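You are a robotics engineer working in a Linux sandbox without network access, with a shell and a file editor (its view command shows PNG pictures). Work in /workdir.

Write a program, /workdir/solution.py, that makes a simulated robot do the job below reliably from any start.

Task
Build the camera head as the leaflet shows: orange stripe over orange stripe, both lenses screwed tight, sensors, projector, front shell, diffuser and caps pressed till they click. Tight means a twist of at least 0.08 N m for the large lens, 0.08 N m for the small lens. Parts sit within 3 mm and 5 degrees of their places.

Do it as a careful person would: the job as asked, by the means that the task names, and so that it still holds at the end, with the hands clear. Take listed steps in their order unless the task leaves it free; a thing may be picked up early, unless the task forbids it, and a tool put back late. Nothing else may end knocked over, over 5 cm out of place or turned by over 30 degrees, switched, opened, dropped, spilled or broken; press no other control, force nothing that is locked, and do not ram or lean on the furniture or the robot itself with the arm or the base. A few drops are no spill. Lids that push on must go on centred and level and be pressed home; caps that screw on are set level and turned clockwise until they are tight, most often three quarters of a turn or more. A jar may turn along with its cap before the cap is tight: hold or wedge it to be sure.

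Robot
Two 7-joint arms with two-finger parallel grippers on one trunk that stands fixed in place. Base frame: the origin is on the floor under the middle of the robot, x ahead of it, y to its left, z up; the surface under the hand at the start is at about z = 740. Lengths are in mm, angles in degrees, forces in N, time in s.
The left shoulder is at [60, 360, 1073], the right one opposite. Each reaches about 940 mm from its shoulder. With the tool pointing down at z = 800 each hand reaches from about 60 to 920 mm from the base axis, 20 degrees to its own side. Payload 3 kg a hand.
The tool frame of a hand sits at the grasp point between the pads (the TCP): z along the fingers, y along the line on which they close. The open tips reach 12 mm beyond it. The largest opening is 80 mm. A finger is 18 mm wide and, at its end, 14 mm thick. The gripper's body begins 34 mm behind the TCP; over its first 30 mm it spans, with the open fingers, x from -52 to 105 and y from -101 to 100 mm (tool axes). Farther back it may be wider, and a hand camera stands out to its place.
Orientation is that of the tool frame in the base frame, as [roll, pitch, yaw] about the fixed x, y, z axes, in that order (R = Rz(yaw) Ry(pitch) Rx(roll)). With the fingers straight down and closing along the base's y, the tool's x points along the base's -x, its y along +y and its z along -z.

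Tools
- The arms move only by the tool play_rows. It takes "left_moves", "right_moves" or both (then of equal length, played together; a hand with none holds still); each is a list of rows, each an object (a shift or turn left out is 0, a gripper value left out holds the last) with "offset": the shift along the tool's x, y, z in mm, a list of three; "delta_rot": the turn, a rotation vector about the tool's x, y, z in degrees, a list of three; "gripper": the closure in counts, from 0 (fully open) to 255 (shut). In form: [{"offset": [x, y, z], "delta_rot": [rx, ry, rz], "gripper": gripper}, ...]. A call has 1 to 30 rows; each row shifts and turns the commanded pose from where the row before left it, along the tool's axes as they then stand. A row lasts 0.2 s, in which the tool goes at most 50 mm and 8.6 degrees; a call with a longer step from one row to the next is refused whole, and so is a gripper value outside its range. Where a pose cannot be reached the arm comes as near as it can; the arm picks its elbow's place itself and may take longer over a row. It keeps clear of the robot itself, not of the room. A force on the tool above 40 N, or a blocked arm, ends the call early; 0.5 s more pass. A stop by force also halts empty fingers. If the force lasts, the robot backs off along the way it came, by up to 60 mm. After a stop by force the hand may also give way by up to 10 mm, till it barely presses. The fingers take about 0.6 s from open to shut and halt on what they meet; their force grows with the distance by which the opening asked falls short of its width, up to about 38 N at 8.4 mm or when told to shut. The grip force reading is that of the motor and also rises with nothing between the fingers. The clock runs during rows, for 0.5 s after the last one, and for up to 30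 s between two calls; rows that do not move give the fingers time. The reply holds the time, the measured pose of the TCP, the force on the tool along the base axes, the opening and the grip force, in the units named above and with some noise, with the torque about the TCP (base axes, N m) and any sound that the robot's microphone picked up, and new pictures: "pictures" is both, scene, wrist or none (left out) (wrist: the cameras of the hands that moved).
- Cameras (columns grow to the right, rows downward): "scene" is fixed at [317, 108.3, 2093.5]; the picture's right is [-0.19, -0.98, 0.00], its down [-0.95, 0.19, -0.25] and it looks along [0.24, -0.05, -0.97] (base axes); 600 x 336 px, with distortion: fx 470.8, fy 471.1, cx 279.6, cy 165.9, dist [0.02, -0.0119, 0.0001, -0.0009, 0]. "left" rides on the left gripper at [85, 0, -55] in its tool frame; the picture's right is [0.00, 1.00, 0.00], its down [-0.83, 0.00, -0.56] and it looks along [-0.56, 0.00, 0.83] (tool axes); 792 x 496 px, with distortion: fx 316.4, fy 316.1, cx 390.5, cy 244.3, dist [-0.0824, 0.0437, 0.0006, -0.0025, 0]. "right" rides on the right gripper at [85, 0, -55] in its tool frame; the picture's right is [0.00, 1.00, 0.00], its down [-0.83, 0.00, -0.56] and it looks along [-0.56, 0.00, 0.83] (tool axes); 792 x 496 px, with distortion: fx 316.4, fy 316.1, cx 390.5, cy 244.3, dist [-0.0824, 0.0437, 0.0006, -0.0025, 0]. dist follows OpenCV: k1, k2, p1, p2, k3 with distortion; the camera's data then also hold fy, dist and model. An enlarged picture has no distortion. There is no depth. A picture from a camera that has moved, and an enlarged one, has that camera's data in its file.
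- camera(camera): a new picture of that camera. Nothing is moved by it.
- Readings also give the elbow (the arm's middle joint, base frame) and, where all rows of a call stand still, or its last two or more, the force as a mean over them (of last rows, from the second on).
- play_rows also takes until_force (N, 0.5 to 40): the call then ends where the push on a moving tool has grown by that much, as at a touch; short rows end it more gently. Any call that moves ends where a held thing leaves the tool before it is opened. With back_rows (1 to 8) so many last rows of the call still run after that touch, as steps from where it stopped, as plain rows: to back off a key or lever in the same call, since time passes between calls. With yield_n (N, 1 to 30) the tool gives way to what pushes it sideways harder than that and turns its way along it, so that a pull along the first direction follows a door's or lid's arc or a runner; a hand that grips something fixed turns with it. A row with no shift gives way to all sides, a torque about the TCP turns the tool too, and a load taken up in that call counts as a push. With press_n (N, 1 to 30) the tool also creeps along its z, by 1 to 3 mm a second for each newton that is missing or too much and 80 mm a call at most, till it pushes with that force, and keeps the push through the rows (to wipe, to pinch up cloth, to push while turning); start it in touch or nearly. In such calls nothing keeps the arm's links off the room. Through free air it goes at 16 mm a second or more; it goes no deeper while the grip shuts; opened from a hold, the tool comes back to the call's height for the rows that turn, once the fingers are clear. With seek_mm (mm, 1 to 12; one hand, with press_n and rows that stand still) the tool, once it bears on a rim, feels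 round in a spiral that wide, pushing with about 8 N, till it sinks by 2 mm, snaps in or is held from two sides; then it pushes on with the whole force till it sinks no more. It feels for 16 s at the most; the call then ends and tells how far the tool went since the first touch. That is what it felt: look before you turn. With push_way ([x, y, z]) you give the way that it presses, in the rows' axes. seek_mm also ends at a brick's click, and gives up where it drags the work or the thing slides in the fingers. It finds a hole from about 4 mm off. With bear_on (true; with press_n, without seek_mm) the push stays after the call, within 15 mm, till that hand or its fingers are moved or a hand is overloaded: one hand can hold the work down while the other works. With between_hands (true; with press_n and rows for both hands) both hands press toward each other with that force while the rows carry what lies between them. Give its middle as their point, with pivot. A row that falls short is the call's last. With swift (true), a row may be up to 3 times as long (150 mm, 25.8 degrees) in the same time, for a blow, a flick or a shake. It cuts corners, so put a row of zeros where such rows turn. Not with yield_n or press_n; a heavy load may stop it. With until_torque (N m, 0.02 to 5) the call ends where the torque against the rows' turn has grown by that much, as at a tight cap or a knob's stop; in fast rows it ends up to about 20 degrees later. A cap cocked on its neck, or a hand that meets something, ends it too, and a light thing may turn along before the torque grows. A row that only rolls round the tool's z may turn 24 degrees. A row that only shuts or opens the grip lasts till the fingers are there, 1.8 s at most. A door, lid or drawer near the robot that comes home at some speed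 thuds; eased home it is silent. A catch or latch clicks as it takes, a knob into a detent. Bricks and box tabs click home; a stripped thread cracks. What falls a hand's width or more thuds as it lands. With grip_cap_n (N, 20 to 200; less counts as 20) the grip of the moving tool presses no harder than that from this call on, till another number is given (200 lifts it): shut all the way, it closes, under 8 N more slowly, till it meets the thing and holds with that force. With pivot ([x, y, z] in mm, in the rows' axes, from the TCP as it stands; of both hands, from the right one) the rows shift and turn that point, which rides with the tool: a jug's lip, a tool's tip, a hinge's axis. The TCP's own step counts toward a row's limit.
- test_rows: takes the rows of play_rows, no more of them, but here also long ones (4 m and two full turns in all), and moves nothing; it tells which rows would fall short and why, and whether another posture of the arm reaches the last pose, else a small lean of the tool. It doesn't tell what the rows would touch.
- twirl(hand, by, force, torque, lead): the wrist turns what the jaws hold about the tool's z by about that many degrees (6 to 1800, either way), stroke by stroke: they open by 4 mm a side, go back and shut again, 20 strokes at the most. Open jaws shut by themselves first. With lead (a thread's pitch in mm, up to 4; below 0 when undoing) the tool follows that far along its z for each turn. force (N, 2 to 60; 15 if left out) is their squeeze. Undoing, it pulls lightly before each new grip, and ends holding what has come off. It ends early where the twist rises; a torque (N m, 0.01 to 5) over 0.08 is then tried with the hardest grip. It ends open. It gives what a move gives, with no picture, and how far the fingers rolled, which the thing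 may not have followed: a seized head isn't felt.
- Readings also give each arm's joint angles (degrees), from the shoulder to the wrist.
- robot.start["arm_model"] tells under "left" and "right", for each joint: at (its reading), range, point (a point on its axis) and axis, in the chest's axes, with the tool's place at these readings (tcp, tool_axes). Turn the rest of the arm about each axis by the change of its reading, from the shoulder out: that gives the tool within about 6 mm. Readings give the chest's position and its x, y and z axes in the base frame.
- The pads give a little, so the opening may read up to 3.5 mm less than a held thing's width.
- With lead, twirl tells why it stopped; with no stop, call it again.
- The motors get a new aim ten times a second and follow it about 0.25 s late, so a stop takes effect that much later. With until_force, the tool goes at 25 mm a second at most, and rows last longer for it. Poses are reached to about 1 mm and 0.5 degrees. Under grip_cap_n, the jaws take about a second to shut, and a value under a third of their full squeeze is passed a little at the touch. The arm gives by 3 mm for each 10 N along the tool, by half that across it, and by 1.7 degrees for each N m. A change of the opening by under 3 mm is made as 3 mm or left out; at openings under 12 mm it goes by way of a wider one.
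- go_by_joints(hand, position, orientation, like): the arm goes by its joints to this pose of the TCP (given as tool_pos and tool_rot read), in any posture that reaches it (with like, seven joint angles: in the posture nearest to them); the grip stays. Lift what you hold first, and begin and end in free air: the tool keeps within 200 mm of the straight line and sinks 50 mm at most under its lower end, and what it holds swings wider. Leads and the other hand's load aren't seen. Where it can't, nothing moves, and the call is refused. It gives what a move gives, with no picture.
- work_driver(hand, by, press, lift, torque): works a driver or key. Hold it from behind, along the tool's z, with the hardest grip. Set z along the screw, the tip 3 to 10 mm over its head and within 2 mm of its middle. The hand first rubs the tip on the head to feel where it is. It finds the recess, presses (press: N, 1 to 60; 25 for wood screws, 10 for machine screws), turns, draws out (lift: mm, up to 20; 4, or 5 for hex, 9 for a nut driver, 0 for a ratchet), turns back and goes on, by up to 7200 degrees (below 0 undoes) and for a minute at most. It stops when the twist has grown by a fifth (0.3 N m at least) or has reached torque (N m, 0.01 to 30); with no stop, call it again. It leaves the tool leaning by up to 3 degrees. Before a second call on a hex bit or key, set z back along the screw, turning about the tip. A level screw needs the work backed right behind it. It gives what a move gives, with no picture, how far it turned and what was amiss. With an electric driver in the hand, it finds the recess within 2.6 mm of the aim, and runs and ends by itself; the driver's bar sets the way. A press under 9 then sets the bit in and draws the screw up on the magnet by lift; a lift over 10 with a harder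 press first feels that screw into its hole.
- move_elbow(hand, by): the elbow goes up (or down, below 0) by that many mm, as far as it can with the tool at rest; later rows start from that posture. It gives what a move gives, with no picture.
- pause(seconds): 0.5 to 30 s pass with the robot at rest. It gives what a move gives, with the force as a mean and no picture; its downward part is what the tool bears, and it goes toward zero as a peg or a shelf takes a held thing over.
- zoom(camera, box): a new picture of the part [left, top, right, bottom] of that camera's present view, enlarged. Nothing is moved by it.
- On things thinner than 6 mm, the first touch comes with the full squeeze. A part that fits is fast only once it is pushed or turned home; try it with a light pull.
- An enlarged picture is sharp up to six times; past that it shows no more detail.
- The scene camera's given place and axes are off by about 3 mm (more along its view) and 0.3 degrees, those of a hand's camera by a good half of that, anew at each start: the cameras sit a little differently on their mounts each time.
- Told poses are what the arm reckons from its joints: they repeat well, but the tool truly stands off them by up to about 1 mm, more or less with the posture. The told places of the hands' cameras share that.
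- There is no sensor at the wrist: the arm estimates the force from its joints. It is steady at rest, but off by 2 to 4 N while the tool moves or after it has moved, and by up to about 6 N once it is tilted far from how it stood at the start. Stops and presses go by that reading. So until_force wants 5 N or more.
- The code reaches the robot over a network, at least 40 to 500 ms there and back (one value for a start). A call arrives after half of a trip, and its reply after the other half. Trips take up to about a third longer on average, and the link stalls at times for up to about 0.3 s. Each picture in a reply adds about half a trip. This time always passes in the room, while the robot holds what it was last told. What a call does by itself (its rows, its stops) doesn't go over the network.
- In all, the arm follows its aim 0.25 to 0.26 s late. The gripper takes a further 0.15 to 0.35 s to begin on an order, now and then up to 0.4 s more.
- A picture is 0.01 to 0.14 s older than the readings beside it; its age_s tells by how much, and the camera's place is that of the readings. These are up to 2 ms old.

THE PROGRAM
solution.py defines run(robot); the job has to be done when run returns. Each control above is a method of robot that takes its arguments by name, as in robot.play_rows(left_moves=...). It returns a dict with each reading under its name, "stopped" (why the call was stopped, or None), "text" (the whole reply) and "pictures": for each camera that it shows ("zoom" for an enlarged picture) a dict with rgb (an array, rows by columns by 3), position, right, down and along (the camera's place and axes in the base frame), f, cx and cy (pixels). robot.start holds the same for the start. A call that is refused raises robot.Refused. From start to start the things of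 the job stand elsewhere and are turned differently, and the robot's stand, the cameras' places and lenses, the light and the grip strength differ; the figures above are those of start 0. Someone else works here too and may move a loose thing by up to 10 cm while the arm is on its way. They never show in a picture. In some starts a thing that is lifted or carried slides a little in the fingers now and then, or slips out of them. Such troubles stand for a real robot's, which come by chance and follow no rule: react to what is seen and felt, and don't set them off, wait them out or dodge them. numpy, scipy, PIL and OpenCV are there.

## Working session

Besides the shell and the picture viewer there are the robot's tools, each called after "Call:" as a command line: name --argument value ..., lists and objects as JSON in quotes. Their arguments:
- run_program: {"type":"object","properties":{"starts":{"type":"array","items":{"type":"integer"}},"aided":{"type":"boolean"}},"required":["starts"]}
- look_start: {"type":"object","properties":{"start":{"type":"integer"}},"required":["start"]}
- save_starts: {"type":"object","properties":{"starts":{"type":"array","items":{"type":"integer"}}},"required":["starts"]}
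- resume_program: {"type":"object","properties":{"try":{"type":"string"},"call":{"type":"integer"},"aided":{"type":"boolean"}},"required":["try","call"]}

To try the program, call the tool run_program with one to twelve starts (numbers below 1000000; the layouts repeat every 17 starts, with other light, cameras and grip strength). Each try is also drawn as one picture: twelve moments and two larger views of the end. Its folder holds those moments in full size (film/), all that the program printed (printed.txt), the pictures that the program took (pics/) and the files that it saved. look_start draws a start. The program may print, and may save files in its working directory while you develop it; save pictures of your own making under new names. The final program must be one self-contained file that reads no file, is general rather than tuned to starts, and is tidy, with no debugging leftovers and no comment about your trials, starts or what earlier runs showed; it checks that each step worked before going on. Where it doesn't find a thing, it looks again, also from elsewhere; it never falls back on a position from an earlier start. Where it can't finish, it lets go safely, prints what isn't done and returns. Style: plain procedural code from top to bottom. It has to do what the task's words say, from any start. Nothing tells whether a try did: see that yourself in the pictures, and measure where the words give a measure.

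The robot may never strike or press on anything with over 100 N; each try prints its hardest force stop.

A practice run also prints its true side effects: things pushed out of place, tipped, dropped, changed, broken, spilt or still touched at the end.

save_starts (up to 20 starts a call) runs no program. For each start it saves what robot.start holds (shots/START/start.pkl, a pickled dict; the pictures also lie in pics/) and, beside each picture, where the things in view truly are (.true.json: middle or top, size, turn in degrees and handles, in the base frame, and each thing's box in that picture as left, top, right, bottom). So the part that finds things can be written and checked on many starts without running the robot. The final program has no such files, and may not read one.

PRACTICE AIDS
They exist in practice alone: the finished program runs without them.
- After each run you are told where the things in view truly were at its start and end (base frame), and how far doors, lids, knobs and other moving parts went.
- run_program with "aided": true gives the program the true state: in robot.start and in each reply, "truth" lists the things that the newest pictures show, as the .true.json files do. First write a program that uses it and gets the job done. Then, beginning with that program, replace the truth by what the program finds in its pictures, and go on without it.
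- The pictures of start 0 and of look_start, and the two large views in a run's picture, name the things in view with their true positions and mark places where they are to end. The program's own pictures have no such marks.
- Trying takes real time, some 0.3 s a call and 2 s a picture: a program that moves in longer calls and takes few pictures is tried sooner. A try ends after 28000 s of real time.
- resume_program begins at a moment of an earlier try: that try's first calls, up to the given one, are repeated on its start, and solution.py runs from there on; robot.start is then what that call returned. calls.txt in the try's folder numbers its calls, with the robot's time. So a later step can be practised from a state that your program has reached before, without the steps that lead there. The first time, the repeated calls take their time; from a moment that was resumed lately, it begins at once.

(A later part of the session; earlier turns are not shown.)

```bash
cd /workdir && ls && wc -l src/* && cat build.sh && cat src/a_geometry.py src/b_models.py
```

```text
__pycache__
build.sh
core.py
d0.py
d1.py
d2.py
d3.py
d4.py
d5.py
dev.py
f1.py
f2.py
f3.py
head.py
k.py
layouts.pkl
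lib0.py
m1.py
m2.py
m3.py
m4.py
mont.py
o1.txt
off.py
p1.py
p2.py
parts0.py
pics
r.py
runs
shots
solution.py
src
src_old
src_v1
start0
t_cal.py
tab.py
tab.txt
tri.py
x_common.py
x_fit.py
x_hand.py
x_settle.py
x_survey.py
   79 src/a_geometry.py
  244 src/b_models.py
  153 src/c_fit.py
  224 src/c_see.py
  220 src/d_motion.py
  107 src/e_find.py
  173 src/e_plan.py
  350 src/f_task.py
   22 src/z_log.py
 1572 total
cd /workdir; cat src/a_*.py src/b_*.py src/c_fit.py src/c_see.py src/d_*.py src/e_find.py src/e_plan.py src/f_*.py src/z_log.py > solution.py; python3 -m py_compile solution.py && python3 -m pyflakes solution.py 2>/dev/null | head
"""Builds the camera head: finds the parts with the hand cameras, then fits them in the leaflet's order.

Poses are 4 x 4 matrices, lengths mm, angles degrees. A part's frame lies under its middle, z up.
"""
import itertools

import cv2
import numpy as np
from scipy.optimize import linear_sum_assignment
from scipy.spatial import KDTree
from scipy.spatial.transform import Rotation

TABLE = 740.0

# ---------------------------------------------------------------- poses

X, Y, Z = np.eye(3)
inv = np.linalg.inv
norm = np.linalg.norm


def frame(p=(0, 0, 0), yaw=0.0, pitch=0.0):
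    T = np.eye(4)
    T[:3, :3] = Rotation.from_euler('yz', [pitch, yaw], degrees=True).as_matrix()
    T[:3, 3] = p
    return T


def twist(d):
    """The pose for a shift d[:3] and a rotation vector d[3:]."""
    T = np.eye(4)
    T[:3, :3] = Rotation.from_rotvec(np.radians(d[3:])).as_matrix()
    T[:3, 3] = d[:3]
    return T


def untwist(T):
    return np.r_[T[:3, 3], np.degrees(Rotation.from_matrix(T[:3, :3]).as_rotvec())]


def apply(T, points):
    return np.asarray(points, float) @ T[:3, :3].T + T[:3, 3]


def unit(v):
    return v / np.maximum(norm(v, axis=-1, keepdims=True), 1e-9)


def wrap(angle, period=360.0):
    return (angle + period / 2) % period - period / 2


def yaw_of(T):
    """The turn about the vertical, read from the y axis, which stays level when a pose is pitched."""
    return np.degrees(np.arctan2(-T[0, 1], T[1, 1]))


def lean_of(T):
    return np.degrees(np.arccos(np.clip(T[2, 2], -1, 1)))


def raised(T, dz):
    return frame((0, 0, dz)) @ T


def at_height(T, z):
    return raised(T, z - T[2, 3])


def tool_pose(p, yaw=0.0, tilt=0.0):
    """Fingers down; at yaw 0 the camera is on the robot's side, and a positive tilt lifts it."""
    return frame(p, yaw, 180 + tilt)


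def tilt_of(T):
    level = inv(frame(yaw=yaw_of(T))) @ T
    return np.degrees(np.arctan2(-level[0, 2], -level[2, 2]))


# ---------------------------------------------------------------- shapes of the parts


def line(p, q, n1, n2, r=0.0, n=10):
    """Samples of an edge between two faces with the normals n1 and n2, rounded by r."""
    p, q = np.array(p, float), np.array(q, float)
    s = np.linspace(0.08, 0.92, n)[:, None]
    one = np.ones((n, 1))
    return np.hstack([p + s * (q - p) - r * (n1 + n2), one * unit(q - p), one * n1, one * n2, one * r])


def rect(hx, hy, z, face=1, side=1, r=0.0, at=(0, 0), n=(10, 10)):
    """A level rectangle on a top (face 1) or bottom (-1): a block's rim (side 1), a pocket's (-1) or a mark (0)."""
    x, y = at
    up = face * Z
    out = []
    for s in (-1, 1):
        out.append(line((x - hx, y + s * hy, z), (x + hx, y + s * hy, z), s * side * Y if side else up, up, r, n[0]))
        out.append(line((x + s * hx, y - hy, z), (x + s * hx, y + hy, z), s * side * X if side else up, up, r, n[1]))
    return np.vstack(out)


def posts(hx, hy, z0, z1, r=0.0, at=(0, 0), n=6):
    x, y = at
    return np.vstack([line((x + a * hx, y + b * hy, z0), (x + a * hx, y + b * hy, z1), a * X, b * Y, r, n)
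                      for a in (-1, 1) for b in (-1, 1)])


def cuboid(hx, hy, z0, z1, r=0.0, n=(12, 12)):
    return np.vstack([rect(hx, hy, z1, r=r, n=n), rect(hx, hy, z0, -1, r=r, n=n), posts(hx, hy, z0, z1, r, n=8)])


def ring(radius, z, face=1, side=1, r=0.0, at=(0, 0), n=40):
    a = np.linspace(0, 2 * np.pi, n, endpoint=False)
    out = np.stack([np.cos(a), np.sin(a), 0 * a], 1)
    up = np.ones((n, 1)) * face * Z
    n1 = side * out if side else up
    return np.hstack([np.r_[at, z] + radius * out - r * (n1 + up), np.cross(Z, out), n1, up, np.full((n, 1), r)])


def box(hx, hy, z0, z1, at=(0, 0)):
    return [at[0], at[1], hx, hy, z0, z1, 0]


def drum(radius, z0, z1, at=(0, 0)):
    return [at[0], at[1], radius, radius, z0, z1, 1]


def shape(solids, edges):
    return {'solids': np.array(solids, float), 'edges': np.vstack(edges)}


def moved(model, T):
    """The model shifted, and turned by a half turn or not at all."""
    solids, edges = model['solids'].copy(), model['edges'].copy()
    solids[:, :2] = solids[:, :2] @ T[:2, :2].T + T[:2, 3]
    solids[:, 4:6] += T[2, 3]
    edges[:, :12] = (edges[:, :12].reshape(-1, 3) @ T[:3, :3].T).reshape(-1, 12)
    edges[:, :3] += T[:3, 3]
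    return {'solids': solids, 'edges': edges}


def back_shell():
    solids = [box(85.7, 24.7, 0, 2.9)]
    edges = [rect(69.5, 26.8, 13.3, n=(24, 10)), rect(69.5, 26.8, 0, -1, n=(24, 1)), posts(69.5, 26.8, 0, 13.3, n=4),
             rect(63.5, 20.45, 19.6, side=-1, n=(24, 10)), rect(65.1, 22.05, 19.6, side=0, n=(24, 10)),
             rect(85.7, 24.7, 2.9, r=0.9, n=(60, 12)), rect(85.7, 24.7, 0, -1, r=0.9, n=(60, 12)),
             rect(15.7, 13.7, 7, side=-1)]
    for s in (-1, 1):
        solids += [box(69.5, 3.2, 0, 13.3, (0, s * 23.6)), box(9.4, 26.8, 0, 13.3, (s * 60.1, 0)),
                   box(65.1, 1, 0, 19.6, (0, s * 21.45)), box(1, 22.05, 0, 19.6, (s * 64.5, 0)),
                   box(6.5, 20.5, 0, 15, (s * 57.2, 0)), drum(2.5, 16, 25, (s * 57, -10)),
                   box(1.5, 10, 3, 12.3, (s * 74.9, 0))]
        edges += [line((s * 50.7, -20, 15), (s * 50.7, 20, 15), -s * X, Z), ring(1.5, 26.7, side=0, at=(s * 57, -10), n=10)]
    return shape(solids, edges)


def circuit_board():
    solids = [box(62.5, 18, 0, 7.9)]
    edges = [rect(62.5, 18, 7.9, n=(30, 12)), rect(62.5, 18, 0, -1, n=(24, 12))]
    edges += [ring(3, 7.9, side=-1, at=(x, -10), n=12) for x in (-57, 57)]
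    for x, hx, hy in ((-38, 9, 3), (0, 4, 6), (38, 7, 4.5)):
        solids.append(box(hx, hy, 7.9, 14, (x, 0)))
        edges += [rect(hx, hy, 7.9, -1, at=(x, 0), n=(6, 6)), posts(hx, hy, 7.9, 14, at=(x, 0), n=3),
                  rect(hx - 1, hy - 1, 15, at=(x, 0), n=(5, 5))]
    return shape(solids, edges)


def front_shell():
    solids = [box(69.6, 26.9, 0, 36.3)] + [box(1.5, 10, 0, 29, (x, 0)) for x in (-74.9, 74.9)]
    edges = [rect(69.6, 26.9, 36.3, n=(30, 14)), rect(69.5, 26.8, 0, -1, r=0.6, n=(24, 12)), posts(69.5, 26.8, 0, 34, 0.6),
             rect(2.6, 26.8, 36.3, side=0, at=(-59.5, 0), n=(1, 10))]
    edges += [ring(r, 36.3, side=-1, at=(x, 0), n=24) for x, r in ((-38, 9.55), (0, 6.2), (38, 7.55))]
    edges += [posts(1.5, 10, 0, 28, at=(x, 0), n=8) for x in (-74.9, 74.9)]
    return shape(solids, edges)


def end_bumper():
    top = 43.7
    body = cuboid(7.75, 25, 0, top, 0.6, (7, 22))
    edges = [body[(body[:, 0] > 0) | (np.abs(body[:, 1]) > 6)], line((-1.1, -10.5, top), (-1.1, 10.5, top), -X, Z, 0.5)]
    for s in (-1, 1):
        edges += [line((-5.1, s * 10.5, top), (-1.1, s * 10.5, top), -s * Y, Z, 0.5, 4),
                  line((-5.1, s * 10.5, top), (-5.1, s * 5.6, top), X, Z, 0.5, 4),
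                  line((-7.75, s * 5.6, top), (-5.1, s * 5.6, top), -s * Y, Z, 0.5, 3)]
    return shape([box(7.75, 25, 0, top)], edges)


def lens(radius, top, thread):
    return shape([drum(radius, 6.3, top - 1), drum(thread, 0, 6.3)],
                 [ring(radius, top + 0.2, r=1.3), ring(radius, 6.3, -1, r=0.6), ring(radius - 2.55, top + 0.2, side=-1),
                  ring(thread, 0, -1, r=0.8, n=20)])


def lens_cap(radius):
    return shape([drum(radius - 0.05, 0.7, 11.5)], [ring(radius - 0.7, 12.3, n=56), ring(radius - 0.05, 0.7, -1, n=56)])


def finger_pads(gap):
    """The edges of the two pads that the hand's own camera sees, in the tool frame."""
    edges = []
    for s in (-1, 1):
        g = gap / 2
        edges += [line((-8.75, s * (g + 1.5), -6), (-8.75, s * (g + 7.6), -6), -X, -Z, n=14),
                  line((8.75, s * (g + 1.5), 9.07), (8.75, s * (g + 11.3), 9.07), X, Z, n=14),
                  line((-8.75, s * (g + 8.15), -6), (8.75, s * (g + 8.15), -6), -Z, -Z, n=14),
                  line((8.75, s * (g + 9.33), -6), (8.75, s * (g + 9.33), 9.07), X, X, n=14),
                  line((8.75, s * (g + 1.5), -6), (8.75, s * (g + 8.15), -6), X, -Z, n=6)]
    return shape([box(1, 1, -200, -199)], edges)


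def hand_solids(gap):
    """Fingers and palm in the tool frame, as far as they hide things from the hand's camera."""
    solids = [box(21, 101, -100, -34)]
    for s in (-1, 1):
        g = gap / 2
        solids += [box(9, 7, -6, 12, (0, s * (g + 7.3))), box(10, 6, -16, -6, (0, s * (g + 13.5))),
                   box(10.5, 7, -25, -16, (0, s * (g + 17))), box(10.5, 6, -34, -25, (0, s * (g + 21)))]
    return np.array(solids, float)


SENSOR = shape([box(12, 12, 0, 15), drum(7.5, 15, 18)], [cuboid(12, 12, 0, 15.1, 1.1), ring(7.5, 18.1), ring(7.5, 15.1, -1)])
BLOCK = shape([box(15, 13, 1, 11)], [rect(15, 13, 11), rect(15, 13, 1.2, -1), posts(15, 13, 1, 11), rect(14, 12, 12.1, side=0)])
DIFFUSER = shape([drum(8.95, 4.4, 14)], [ring(8.95, 14.3), ring(8.95, 4.4, -1), ring(8, 15.2, side=0)])


def outline(solids):
    """Corner points that span the solids."""
    points = []
    for x, y, hx, hy, z0, z1, is_round in solids:
        a = np.radians(np.arange(0, 360, 22.5) if is_round else np.arange(45, 360, 90))
        xy = np.stack([hx * np.cos(a), hy * np.sin(a)], 1) * (1 if is_round else np.sqrt(2)) + (x, y)
        points += [np.c_[xy, np.full(len(xy), z)] for z in (z0, z1)]
    return np.vstack(points)


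def filled(solids):
    """Points all through the solids, some 6 mm apart."""
    points = []
    for x, y, hx, hy, z0, z1, is_round in solids:
        axes = [np.linspace(a, b, int((b - a) / 7) + 2) for a, b in ((-hx, hx), (-hy, hy), (z0, z1))]
        grid = np.array(list(itertools.product(*axes)))
        if is_round:
            grid[:, :2] *= hx / np.maximum(norm(grid[:, :2], axis=1, keepdims=True), hx)
        points.append(grid + (x, y, 0))
    return np.vstack(points)


def part(model, colour, size, turn, grip, base=None, seat=(0, 0, 0), rim=0.0, entered=0.0, clicks=False, mark=None):
    """size: length, width, height; turn: the least turn that leaves its looks the same (0: round); grip: x and z of
    where the TCP takes it; base: the part that takes it up; seat: x, z and yaw of its place in the back shell;
    rim: how far above its seat it strikes that part if it is out of line; entered: below what height it has surely
    gone in; mark: the colour and the place of what tells its ends apart."""
    return {'model': model, 'colour': colour, 'size': size, 'turn': turn, 'grip': grip, 'base': base, 'rim': rim,
            'seat': frame((seat[0], 0, seat[1]), seat[2]), 'entered': entered, 'clicks': clicks, 'mark': mark}


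BACK_STRIPE = 'orange', box(6, 28, 2, 14, (-57, 0))
FRONT_STRIPE = 'orange', box(4, 27, 36, 36.3, (-59.5, 0))
CONNECTOR = 'purple', box(9, 3, 8, 15, (-38, 0))
SLOT = 'dark', box(1.5, 9, 43.6, 43.7, (-3.1, 0))

PARTS = {
    'back shell': part(back_shell(), 'grey', (172, 54, 27), 360, (0, 16), mark=BACK_STRIPE),
    'heat block': part(BLOCK, 'orange', (30, 26, 12), 180, (0, 17), 'back shell', (0, 3.5, 0), 3.5, 1.8),
    'circuit board': part(circuit_board(), 'blue', (125, 36, 15), 360, (0, 14.5), 'back shell', (0, 16.1, 0), 11, 4.8, mark=CONNECTOR),
    'depth sensor': part(SENSOR, 'purple', (24, 24, 18), 90, (0, 17), 'circuit board', (-38, 24.1, 0), 6, 2.9, True),
    'dot projector': part(SENSOR, 'red', (24, 24, 18), 90, (0, 17), 'circuit board', (0, 24.1, 0), 6, 2.9, True),
    'colour sensor': part(SENSOR, 'yellow', (24, 24, 18), 90, (0, 17), 'circuit board', (38, 24.1, 0), 6, 2.9, True),
    'front shell': part(front_shell(), 'grey', (153, 54, 36), 360, (0, 27), 'back shell', (0, 13.7, 0), 7, 3.2, True, FRONT_STRIPE),
    'first bumper': part(end_bumper(), 'blue', (16, 50, 44), 360, (2.7, 37), 'front shell', (-78, 3, 180), 41, 4, mark=SLOT),
    'second bumper': part(end_bumper(), 'blue', (16, 50, 44), 360, (2.7, 37), 'front shell', (78, 3, 0), 41, 4, mark=SLOT),
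    'small lens': part(lens(12, 30, 7), 'silver', (24, 24, 30), 0, (0, 23), 'front shell', (38, 44, 0), 6, 5),
    'large lens': part(lens(14.97, 36, 9), 'black', (30, 30, 36), 0, (0, 27), 'front shell', (-38, 44, 0), 6, 5),
    'diffuser': part(DIFFUSER, 'red', (18, 18, 15), 0, (0, 18), 'front shell', (0, 46, 0), 4.4, 2.7, True),
    'large cap': part(lens_cap(18), 'black', (36, 36, 12), 0, (0, 14), 'large lens', (-38, 74, 0), 6, 3.2, True),
    'small cap': part(lens_cap(15), 'black', (30, 30, 12), 0, (0, 14), 'small lens', (38, 68, 0), 6, 3.2, True),
}
BASE = 'back shell'

# What the program knows as it goes; run() sets it up.
S = {}


def model_of(name):
    """The part's shape; the back shell's is that of all that has been built on it."""
    if name != BASE:
        return PARTS[name]['model']
    models = [moved(PARTS[n]['model'], PARTS[n]['seat']) for n in S['fitted']]
    return shape(np.vstack([m['solids'] for m in models]), [m['edges'] for m in models])


def solids_of(name):
    return model_of(name)['solids']


def seat_of(name, turn=0):
    return S['at'][BASE] @ PARTS[name]['seat'] @ frame(yaw=turn)


def middle_of(name, T):
    return apply(T, (0, 0, PARTS[name]['size'][2] / 2))


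def upright(T):
    return T[2, 2] > 0.7


def lying(T):
    return abs(T[2, 2]) < 0.7


def resting(name, T):
    """The part turned as at T and resting on the level z = 0, with its middle over the origin."""
    half_height = np.abs(T[2, :3]).round() @ PARTS[name]['size'] / 2
    if PARTS[name]['turn'] == 0 and lying(T):
        half_height = PARTS[name]['size'][0] / 2
    return frame(half_height * Z - middle_of(name, T)) @ T


def end_for_end(name, T):
    """The pose T after a half turn about the vertical through the part's middle."""
    middle = middle_of(name, T)
    return frame(middle, 180) @ frame(-middle) @ T
```

```bash
cd /workdir && cat src/c_fit.py src/c_see.py
```

```text
# ---------------------------------------------------------------- fitting a shape to the edges in a picture


def project(pic, points):
    C = apply(inv(pic['T']), points)
    return pic['f'] * C[..., :2] / np.maximum(C[..., 2:], 1.0) + (pic['cx'], pic['cy'])


def on_plane(pic, uv, z):
    """Where the rays through these pixels meet the level plane at the height z."""
    uv = (np.asarray(uv, float) - (pic['cx'], pic['cy'])) / pic['f']
    rays = np.concatenate([uv, np.ones_like(uv[..., :1])], -1) @ pic['T'][:3, :3].T
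    eye = pic['T'][:3, 3]
    return eye + rays * (z - eye[2]) / np.minimum(rays[..., 2:], -1e-3)


def hidden(points, eye, solids, T, grow):
    """Which of the points the solids at the pose T hide from the eye."""
    points, eye = apply(inv(T), points), apply(inv(T), eye)
    d = eye - points
    d[np.abs(d) < 1e-6] = 1e-6
    out = np.zeros(len(points), bool)
    for x, y, hx, hy, z0, z1, is_round in solids:
        a = (np.array([x - hx, y - hy, z0]) - grow - points) / d
        b = (np.array([x + hx, y + hy, z1]) + grow - points) / d
        near, far = np.minimum(a, b).max(1), np.maximum(a, b).min(1)
        if is_round:
            e = points[:, :2] - (x, y)
            dd = (d[:, :2] ** 2).sum(1)
            mid = -(e * d[:, :2]).sum(1) / dd
            half = np.sqrt(np.maximum(mid ** 2 - ((e ** 2).sum(1) - (hx + grow) ** 2) / dd, 0))
            near, far = np.maximum(near, mid - half), np.minimum(far, mid + half)
        out |= np.maximum(near, 0) < np.minimum(far, 1)
    return out


def contour(model, eye):
    """Points, directions and weights of the model's edges as they show from the eye, in the model's frame."""
    E = model['edges']
    points, along, n1, n2, r = E[:, :3], E[:, 3:6], E[:, 6:9], E[:, 9:12], E[:, 12:]
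    view = unit(eye - points)
    a, b = (n1 * view).sum(1) > 0, (n2 * view).sum(1) > 0
    out = unit(np.cross(along, view))
    out *= np.sign((out * (n1 + n2)).sum(1, keepdims=True))
    crease = a & b
    out[crease] = unit(n1 + n2)[crease]
    points, along, weight = [points + r * out], [along], [np.where(crease & (r[:, 0] > 0), 0.3, 1.0) * (a | b)]
    for x, y, radius, _, z0, z1, is_round in model['solids']:
        if is_round:
            e = eye[:2] - (x, y)
            spread = np.arccos(radius / max(norm(e), radius))
            z = np.linspace(z0 + 0.7, z1 - 0.7, 2 + int((z1 - z0) / 1.6))
            for angle in np.arctan2(e[1], e[0]) + np.array([-spread, spread]):
                points.append(np.stack([0 * z + x + radius * np.cos(angle), 0 * z + y + radius * np.sin(angle), z], 1))
                along.append(np.tile(Z, (len(z), 1)))
                weight.append(np.full(len(z), float(spread > 0.3)))
    return np.vstack(points), np.vstack(along), np.concatenate(weight)


def visible_edges(pic, model, T, covers, pivot):
    """The edge samples in view: pixels, normals, weights, pixels per mm, and their shift for a twist about pivot."""
    eye = pic['T'][:3, 3]
    points, along, weight = contour(model, apply(inv(T), eye))
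    points, along = apply(T, points), along @ T[:3, :3].T
    uv = project(pic, points)
    height, width = pic['tone'].shape[:2]
    scale = pic['f'] / norm(points - eye, axis=1)
    tangent = project(pic, points + along) - uv
    keep = (weight > 0) & (uv > 4).all(1) & (uv < (width - 5, height - 5)).all(1) & (norm(tangent, axis=1) > 0.25 * scale)
    keep &= ~hidden(points, eye, model['solids'], T, -0.45)
    for solids, at in covers:
        keep &= ~hidden(points, eye, solids, at, 0.8)
    points, uv, weight, scale = points[keep], uv[keep], weight[keep], scale[keep]
    normal = unit(tangent[keep])[:, ::-1] * (1, -1)
    local = apply(inv(pivot), points)
    shifts = [((project(pic, apply(pivot @ twist(0.01 * d), local)) - uv) * normal).sum(1) / 0.01 for d in np.eye(6)]
    return uv, normal, weight, scale, np.array(shifts).T


def edge_profiles(pic, uv, normal, reach):
    """How strongly the colour changes across each edge sample, from -reach to reach pixels."""
    s = np.arange(-reach - 1, reach + 2)
    tangent = normal[:, ::-1] * (1, -1)
    total = 0
    for k in (-3, -1.5, 0, 1.5, 3):
        at = (uv + k * tangent)[:, None] + s[None, :, None] * normal[:, None]
        total = total + cv2.remap(pic['tone'], at.astype(np.float32), None, cv2.INTER_LINEAR, borderMode=cv2.BORDER_REPLICATE)
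    return norm(total[:, 2:] - total[:, :-2], axis=2) / 5


def nearest_edges(strength, sigma):
    """For each profile the offset of its best peak near the middle, and how clear that peak is (0 to 1)."""
    reach = strength.shape[1] // 2
    s = np.arange(-reach, reach + 1)
    peak = np.zeros(strength.shape, bool)
    peak[:, 1:-1] = (strength[:, 1:-1] >= strength[:, :-2]) & (strength[:, 1:-1] > strength[:, 2:])
    score = peak * strength / (strength + 25) * np.exp(-0.5 * (s / sigma[:, None]) ** 2)
    best = np.clip(score.argmax(1), 1, 2 * reach - 1)
    rows = np.arange(len(best))
    a, b, c = strength[rows, best - 1], strength[rows, best], strength[rows, best + 1]
    offset = s[best] + np.clip(0.5 * (a - c) / np.minimum(a - 2 * b + c, -1e-6), -0.5, 0.5)
    return offset, b ** 2 / (b ** 2 + 25) * (score.max(1) > 0)


def search_edges(pic, model, T, covers, pivot, span):
    """The twist within +-span, out of a grid, that lays the most edge samples on edges of the picture."""
    uv, normal, weight, scale, shifts = visible_edges(pic, model, T, covers, pivot)
    if len(uv) < 15:
        return np.zeros(6)
    pixels = np.sqrt((shifts ** 2).mean(0)) * span
    step = max(0.2 * scale.mean(), 1.0)
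    while np.prod(2 * np.ceil(pixels / step) + 1) > 12000:
        step *= 1.2
    axes = [np.linspace(-s, s, 2 * int(np.ceil(p / step)) + 1) for s, p in zip(span, pixels)]
    grid = np.array(list(itertools.product(*axes)))
    reach = int((np.abs(shifts) @ span).max()) + 2
    strength = edge_profiles(pic, uv, normal, reach)
    strength = cv2.GaussianBlur(strength ** 2 / (strength ** 2 + 100), (0, 0), sigmaX=step, sigmaY=1e-3)
    index = np.rint(grid @ shifts.T).astype(int) + reach
    score = strength[np.arange(len(uv)), index] @ weight
    return grid[np.argmax(score * (1 - 0.03 * ((grid / np.maximum(span, 1e-6)) ** 2).sum(1)))]


def fit(views, T, span, slack, axes=None):
    """The pose near T that matches the views, each (picture, model, covers), and the share of edges that match.

    span is the range that is searched and slack the doubt about T, both as twists about axes (T's own by default).
    """
    pivot = T if axes is None else axes
    local = inv(pivot) @ T
    span, slack = np.array(span, float), np.array(slack, float)
    d = np.zeros(6)
    for share in (1.0, 0.3) if span.any() else ():
        at = pivot @ twist(d)
        d = d + search_edges(views[0][0], views[0][1], at @ local, views[0][2], at, share * span)
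    matched = 0.0
    for sigma in (0.9, 0.6, 0.4, 0.3, 0.3, 0.25):
        H, g = np.diag(1 / slack ** 2), -d / slack ** 2
        hits = total = 0.0
        at = pivot @ twist(d)
        for pic, model, covers in views:
            uv, normal, weight, scale, shifts = visible_edges(pic, model, at @ local, covers, at)
            if len(uv) < 15:
                continue
            width = np.maximum(sigma * scale, 1.2)
            error, clear = nearest_edges(edge_profiles(pic, uv, normal, int(3 * width.max()) + 2), width)
            w = weight * clear / (1 + (2 * error / width) ** 2) / (0.3 * scale) ** 2
            H, g = H + shifts.T @ (shifts * w[:, None]), g + shifts.T @ (w * error)
            hits += (weight * (np.abs(error) < 1.2 * width) * np.minimum(2 * clear, 1)).sum()
            total += weight.sum()
        d = d + np.linalg.solve(H, g)
        matched = hits / max(total, 1)
    return pivot @ twist(d) @ local, matched


# ---------------------------------------------------------------- finding the parts in a picture

HUES = {'yellow': (-110, -66), 'orange': (-66, -24), 'red': (-24, 25), 'purple': (25, 88), 'blue': (112, 180)}


def colour_masks(rgb, table):
    """Where the picture shows each hue, white, dark, and anything at all but the table, which has the given colour."""
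    level = np.log(cv2.GaussianBlur(rgb.astype(np.float32), (0, 0), 0.8) + 6) - np.log(table + 6)
    tint = level[..., ::2] - level[..., 1:2]
    light = (level + np.log((table + 6) / (table[1] + 6))).max(2)
    chroma = tint - (0.24, 0.15)
    hue, vivid = np.degrees(np.arctan2(chroma[..., 1], chroma[..., 0])), norm(chroma, axis=2) > 0.17
    masks = {name: vivid & (light > -1.1) & (low <= hue) & (hue < high) for name, (low, high) in HUES.items()}
    masks['white'] = ~vivid & (light > 0.1)
    masks['dark'] = light < -0.45
    masks['thing'] = (norm(cv2.GaussianBlur(tint, (0, 0), 0.6), axis=2) > 0.16) | (light < -1.05) | (light > 0.45)
    return masks


def masks_of(pic):
    """The colour masks, taken against the green of the table as this picture shows it."""
    if 'masks' not in pic:
        rgb = cv2.blur(pic['rgb'], (5, 5))[::4, ::4].reshape(-1, 3).astype(float)
        tint = np.log((rgb[:, ::2] + 6) / (rgb[:, 1:2] + 6))
        green = (tint[:, 0] < -0.15) & (tint[:, 1] < -0.07) & (tint[:, 0] > -0.5)
        pic['masks'] = colour_masks(pic['rgb'], np.median(rgb[green], 0) if green.mean() > 0.02 else np.array([92.0, 120, 101]))
    return pic['masks']


def pieces(mask, least):
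    """The connected pieces of the mask, with small gaps closed, each as the (column, row) of its pixels."""
    mask = cv2.morphologyEx(mask.astype(np.uint8), cv2.MORPH_CLOSE, np.ones((3, 3)))
    count, labels, stats, _ = cv2.connectedComponentsWithStats(mask)
    return [np.argwhere(labels == i)[:, ::-1] for i in range(1, count) if stats[i, cv2.CC_STAT_AREA] >= least]


def hull(uv):
    return cv2.convexHull(np.asarray(uv, np.float32))[:, 0]


def centre(polygon):
    m = cv2.moments(polygon)
    return np.array([m['m10'], m['m01']]) / max(m['m00'], 1e-6)


def area_of(pic, *polygons):
    mask = np.zeros(pic['rgb'].shape[:2], np.uint8)
    for polygon in polygons:
        cv2.fillConvexPoly(mask, np.rint(np.clip(polygon, -9999, 9999)).astype(np.int32), 1)
    return mask > 0


def mask_of(pic, solids, T, grow=0.0):
    solids = np.array(solids) + grow * np.array([0, 0, 1, 1, -1, 1, 0])
    return area_of(pic, *[hull(project(pic, apply(T, outline([solid])))) for solid in solids])


def steep(pic, uv):
    """Whether the camera looks down steeply enough at these pixels to tell places on the table."""
    return unit(on_plane(pic, uv, TABLE) - pic['T'][:3, 3])[..., 2] < -0.66


def shade(pic, polygon):
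    """Tells things without a hue apart: the big shells are grey, small things black or silver by their rim."""
    if cv2.contourArea(on_plane(pic, polygon, TABLE)[:, :2].astype(np.float32)) > 4000:
        return 'grey'
    middle = centre(polygon)
    rim = area_of(pic, middle + 0.92 * (polygon - middle)) & ~area_of(pic, middle + 0.76 * (polygon - middle))
    return 'black' if masks_of(pic)['dark'][rim].sum() > 0.6 * rim.sum() else 'silver'


def patches(pic):
    """The outlines of the things that stand free on the table, each with its colour."""
    masks = masks_of(pic)
    hand = mask_of(pic, *pic['fingers'], 2)
    height, width = hand.shape
    for uv in pieces(masks['thing'] | hand, 60):
        at = uv[:, 1], uv[:, 0]
        if (uv < 2).any() or (uv > (width - 3, height - 3)).any() or hand[at].any() or not steep(pic, uv.mean(0)):
            continue
        whole, inside = hull(uv), np.zeros_like(hand)
        inside[at] = True
        shares = {colour: masks[colour][at].mean() for colour in HUES}
        main = max(shares, key=shares.get)
        yield whole, main if shares[main] > 0.22 else shade(pic, whole)
        # Things that touch in the picture come apart by their hues.
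        tinted = [(hull(piece), colour) for colour in HUES for piece in pieces(inside & masks[colour], 150)]
        tinted = [patch for patch in tinted if cv2.contourArea(patch[0]) < 0.6 * cv2.contourArea(whole)]
        if tinted:
            yield from tinted
            rest = inside & ~area_of(pic, *[polygon for polygon, _ in tinted])
            for piece in pieces(cv2.morphologyEx(rest.astype(np.uint8), cv2.MORPH_OPEN, np.ones((7, 7))), 150):
                yield hull(piece), shade(pic, hull(piece))


def rests(name):
    """The ways in which the part can rest on the table: upright or, if it is small, on its side."""
    return [resting(name, frame(pitch=pitch)) for pitch in ((0, 90) if PARTS[name]['size'][0] < 100 else (0,))]


def match_outline(pic, polygon, name, rest):
    """By what share the part's outline covers the polygon at best, and its pose for that."""
    points = apply(rest, outline(solids_of(name)))
    if PARTS[name]['colour'] == 'silver' and upright(rest):
        points = points[points[:, 2] > points[:, 2].max() - 1]  # its sides mirror the table
    z = TABLE + points[:, 2].mean()
    goal, area = on_plane(pic, centre(polygon), z), cv2.contourArea(polygon)

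    def tried(yaw):
        T = frame((*goal[:2], TABLE), yaw)
        for _ in range(2):
            T[:3, 3] += goal - on_plane(pic, centre(hull(project(pic, apply(T, points)))), z)
        seen = hull(project(pic, apply(T, points)))
        common = cv2.intersectConvexConvex(seen, polygon)[0]
        return common / (area + cv2.contourArea(seen) - common), yaw, T @ rest

    if not 0.4 < area / cv2.contourArea(hull(project(pic, points + (*goal[:2], TABLE)))) < 2.5:
        return 0.0, frame()
    period = min(PARTS[name]['turn'], 180) if upright(rest) else 360
    best = max(map(tried, np.arange(0, period + 1, 10)), key=lambda t: t[0])
    if period:
        best = max(map(tried, best[1] + np.arange(-6, 7, 1.5)), key=lambda t: t[0])
    return best[0], best[2]


def fit_level(views, model, T, shift, turn, rise=0.02):
    """Fits a thing that rests on something level to the views, each (picture, covers): it may be shifted and turned."""
    axes = frame(apply(T, outline(model['solids'])).mean(0))
    return fit([(pic, model, covers) for pic, covers in views], T, (shift, shift, 0, 0, 0, turn),
               (shift + 1, shift + 1, rise, 0.01, 0.01, turn + 1), axes)


def free_turn(name, T, turn):
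    return turn if PARTS[name]['turn'] or lying(T) else 0


def mark_shows(pic, name, T):
    """How much more of the part's mark shows where it should than at the other end, from -1 to 1."""
    colour, solid = PARTS[name]['mark']
    places = [mask_of(pic, [solid], T @ frame(yaw=yaw)) for yaw in (0, 180)]
    here, there = [masks_of(pic)[colour][place].sum() / (place.sum() + 1) for place in places]
    return here - there


def recognise(pic, name, T, covers, shift, turn, either_way=True):
    """Fits the part near T, either way round where its ends differ; gives its pose and the share of edges that match."""
    marked = either_way and PARTS[name]['mark'] and upright(T)
    guesses = [T, end_for_end(name, T)] if marked or either_way and lying(T) else [T]
    fits = [fit_level([(pic, covers)], model_of(name), guess, shift, free_turn(name, T, turn)) for guess in guesses]
    return max(fits, key=lambda f: f[1] + (2 * mark_shows(pic, name, f[0]) if marked else 0))


def sightings(pic, names):
    """For each thing in the picture, which of these parts it may be: {name: (score, pose)}."""
    out = []
    for polygon, colour in patches(pic):
        may_be = {}
        for name in names:
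            for rest in rests(name) if PARTS[name]['colour'] == colour or name == BASE else ():
                overlap, T = match_outline(pic, polygon, name, rest)
                if overlap > (0.85 if PARTS[name]['colour'] == 'grey' else 0.62):
                    T, matched = recognise(pic, name, T, [pic['fingers']], 2, 5 if upright(T) else 14)
                    if overlap * matched > may_be.get(name, (0.3,))[0]:
                        may_be[name] = overlap * matched, T
        if may_be:
            out.append(may_be)
    return out


def identify(seen, names):
    """Shares the names out among the things that were sighted, one each; gives {name: (score, pose)}."""
    places, groups = [], []
    for may_be in seen:
        name = max(may_be, key=lambda n: may_be[n][0])
        place = middle_of(name, may_be[name][1])[:2]
        near = [i for i, p in enumerate(places) if norm(p - place) < 16]
        if near:
            groups[near[0]].append(may_be)
        else:
            places.append(place)
            groups.append([may_be])
    scores = np.array([[sum(m[n][0] for m in group if n in m) / (len(group) + 0.2) for n in names] for group in groups])
    out = {}
    for i, j in zip(*linear_sum_assignment(-scores.reshape(-1, len(names)))):
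        if scores[i, j] > 0.3:
            poses = [m[names[j]] for m in groups[i] if names[j] in m]
            stands = sum(score * (1 if upright(T) else -0.8) for score, T in poses) > 0
            out[names[j]] = max((p for p in poses if upright(p[1]) == stands), key=lambda p: p[0])
    return out


def white_edge(pic):
    """The edge nearest to the robot of anything big and white in the picture, as points on the table."""
    masks = masks_of(pic)
    edge = []
    for uv in pieces(masks['thing'] & ~mask_of(pic, *pic['fingers'], 4), 3000):
        white = on_plane(pic, uv[masks['white'][uv[:, 1], uv[:, 0]]], TABLE)[:, :2]
        white = white[(white[:, 0] > 650) & (norm(white - pic['T'][:2, 3], axis=1) < 480)]
        if len(white) > 1500:
            strip = np.rint(white[:, 1] / 6)
            edge += [white[strip == k][white[strip == k, 0].argmin()] for k in np.unique(strip)]
    return edge


def leaflet_points(edge):
    """Points on the leaflet, whose foot is the longest straight part of the white edge; it leans away from the robot."""
    if len(edge) < 20:
        return np.zeros((0, 3))
    edge = np.array(edge)
    best = np.zeros(len(edge), bool)
    for yaw in np.arange(-35, 35.1, 0.5):
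        depth = edge @ frame(yaw=yaw)[:2, 0]
        near = np.abs(depth[:, None] - depth) < 4
        if near.sum(1).max() > best.sum():
            best, T = near[near.sum(1).argmax()], frame(yaw=yaw)
    depth, along = (edge[best] @ T[:2, :2]).T
    along = along[np.abs(along - np.median(along)) < 420]
    unseen = max(420 - np.ptp(along), 0)
    across = np.linspace(along.min() - unseen, along.max() + unseen, 45)
    front = [(0.48 * h, y, h) for h in range(0, 275, 10) for y in across]
    sides = [(x, y, h) for x in range(0, 200, 10) for h in range(0, min(2 * x, 275), 12) for y in across[[0, -1]]]
    return apply(T, np.array(front + sides) + (depth.mean() - 4, 0, TABLE))
```

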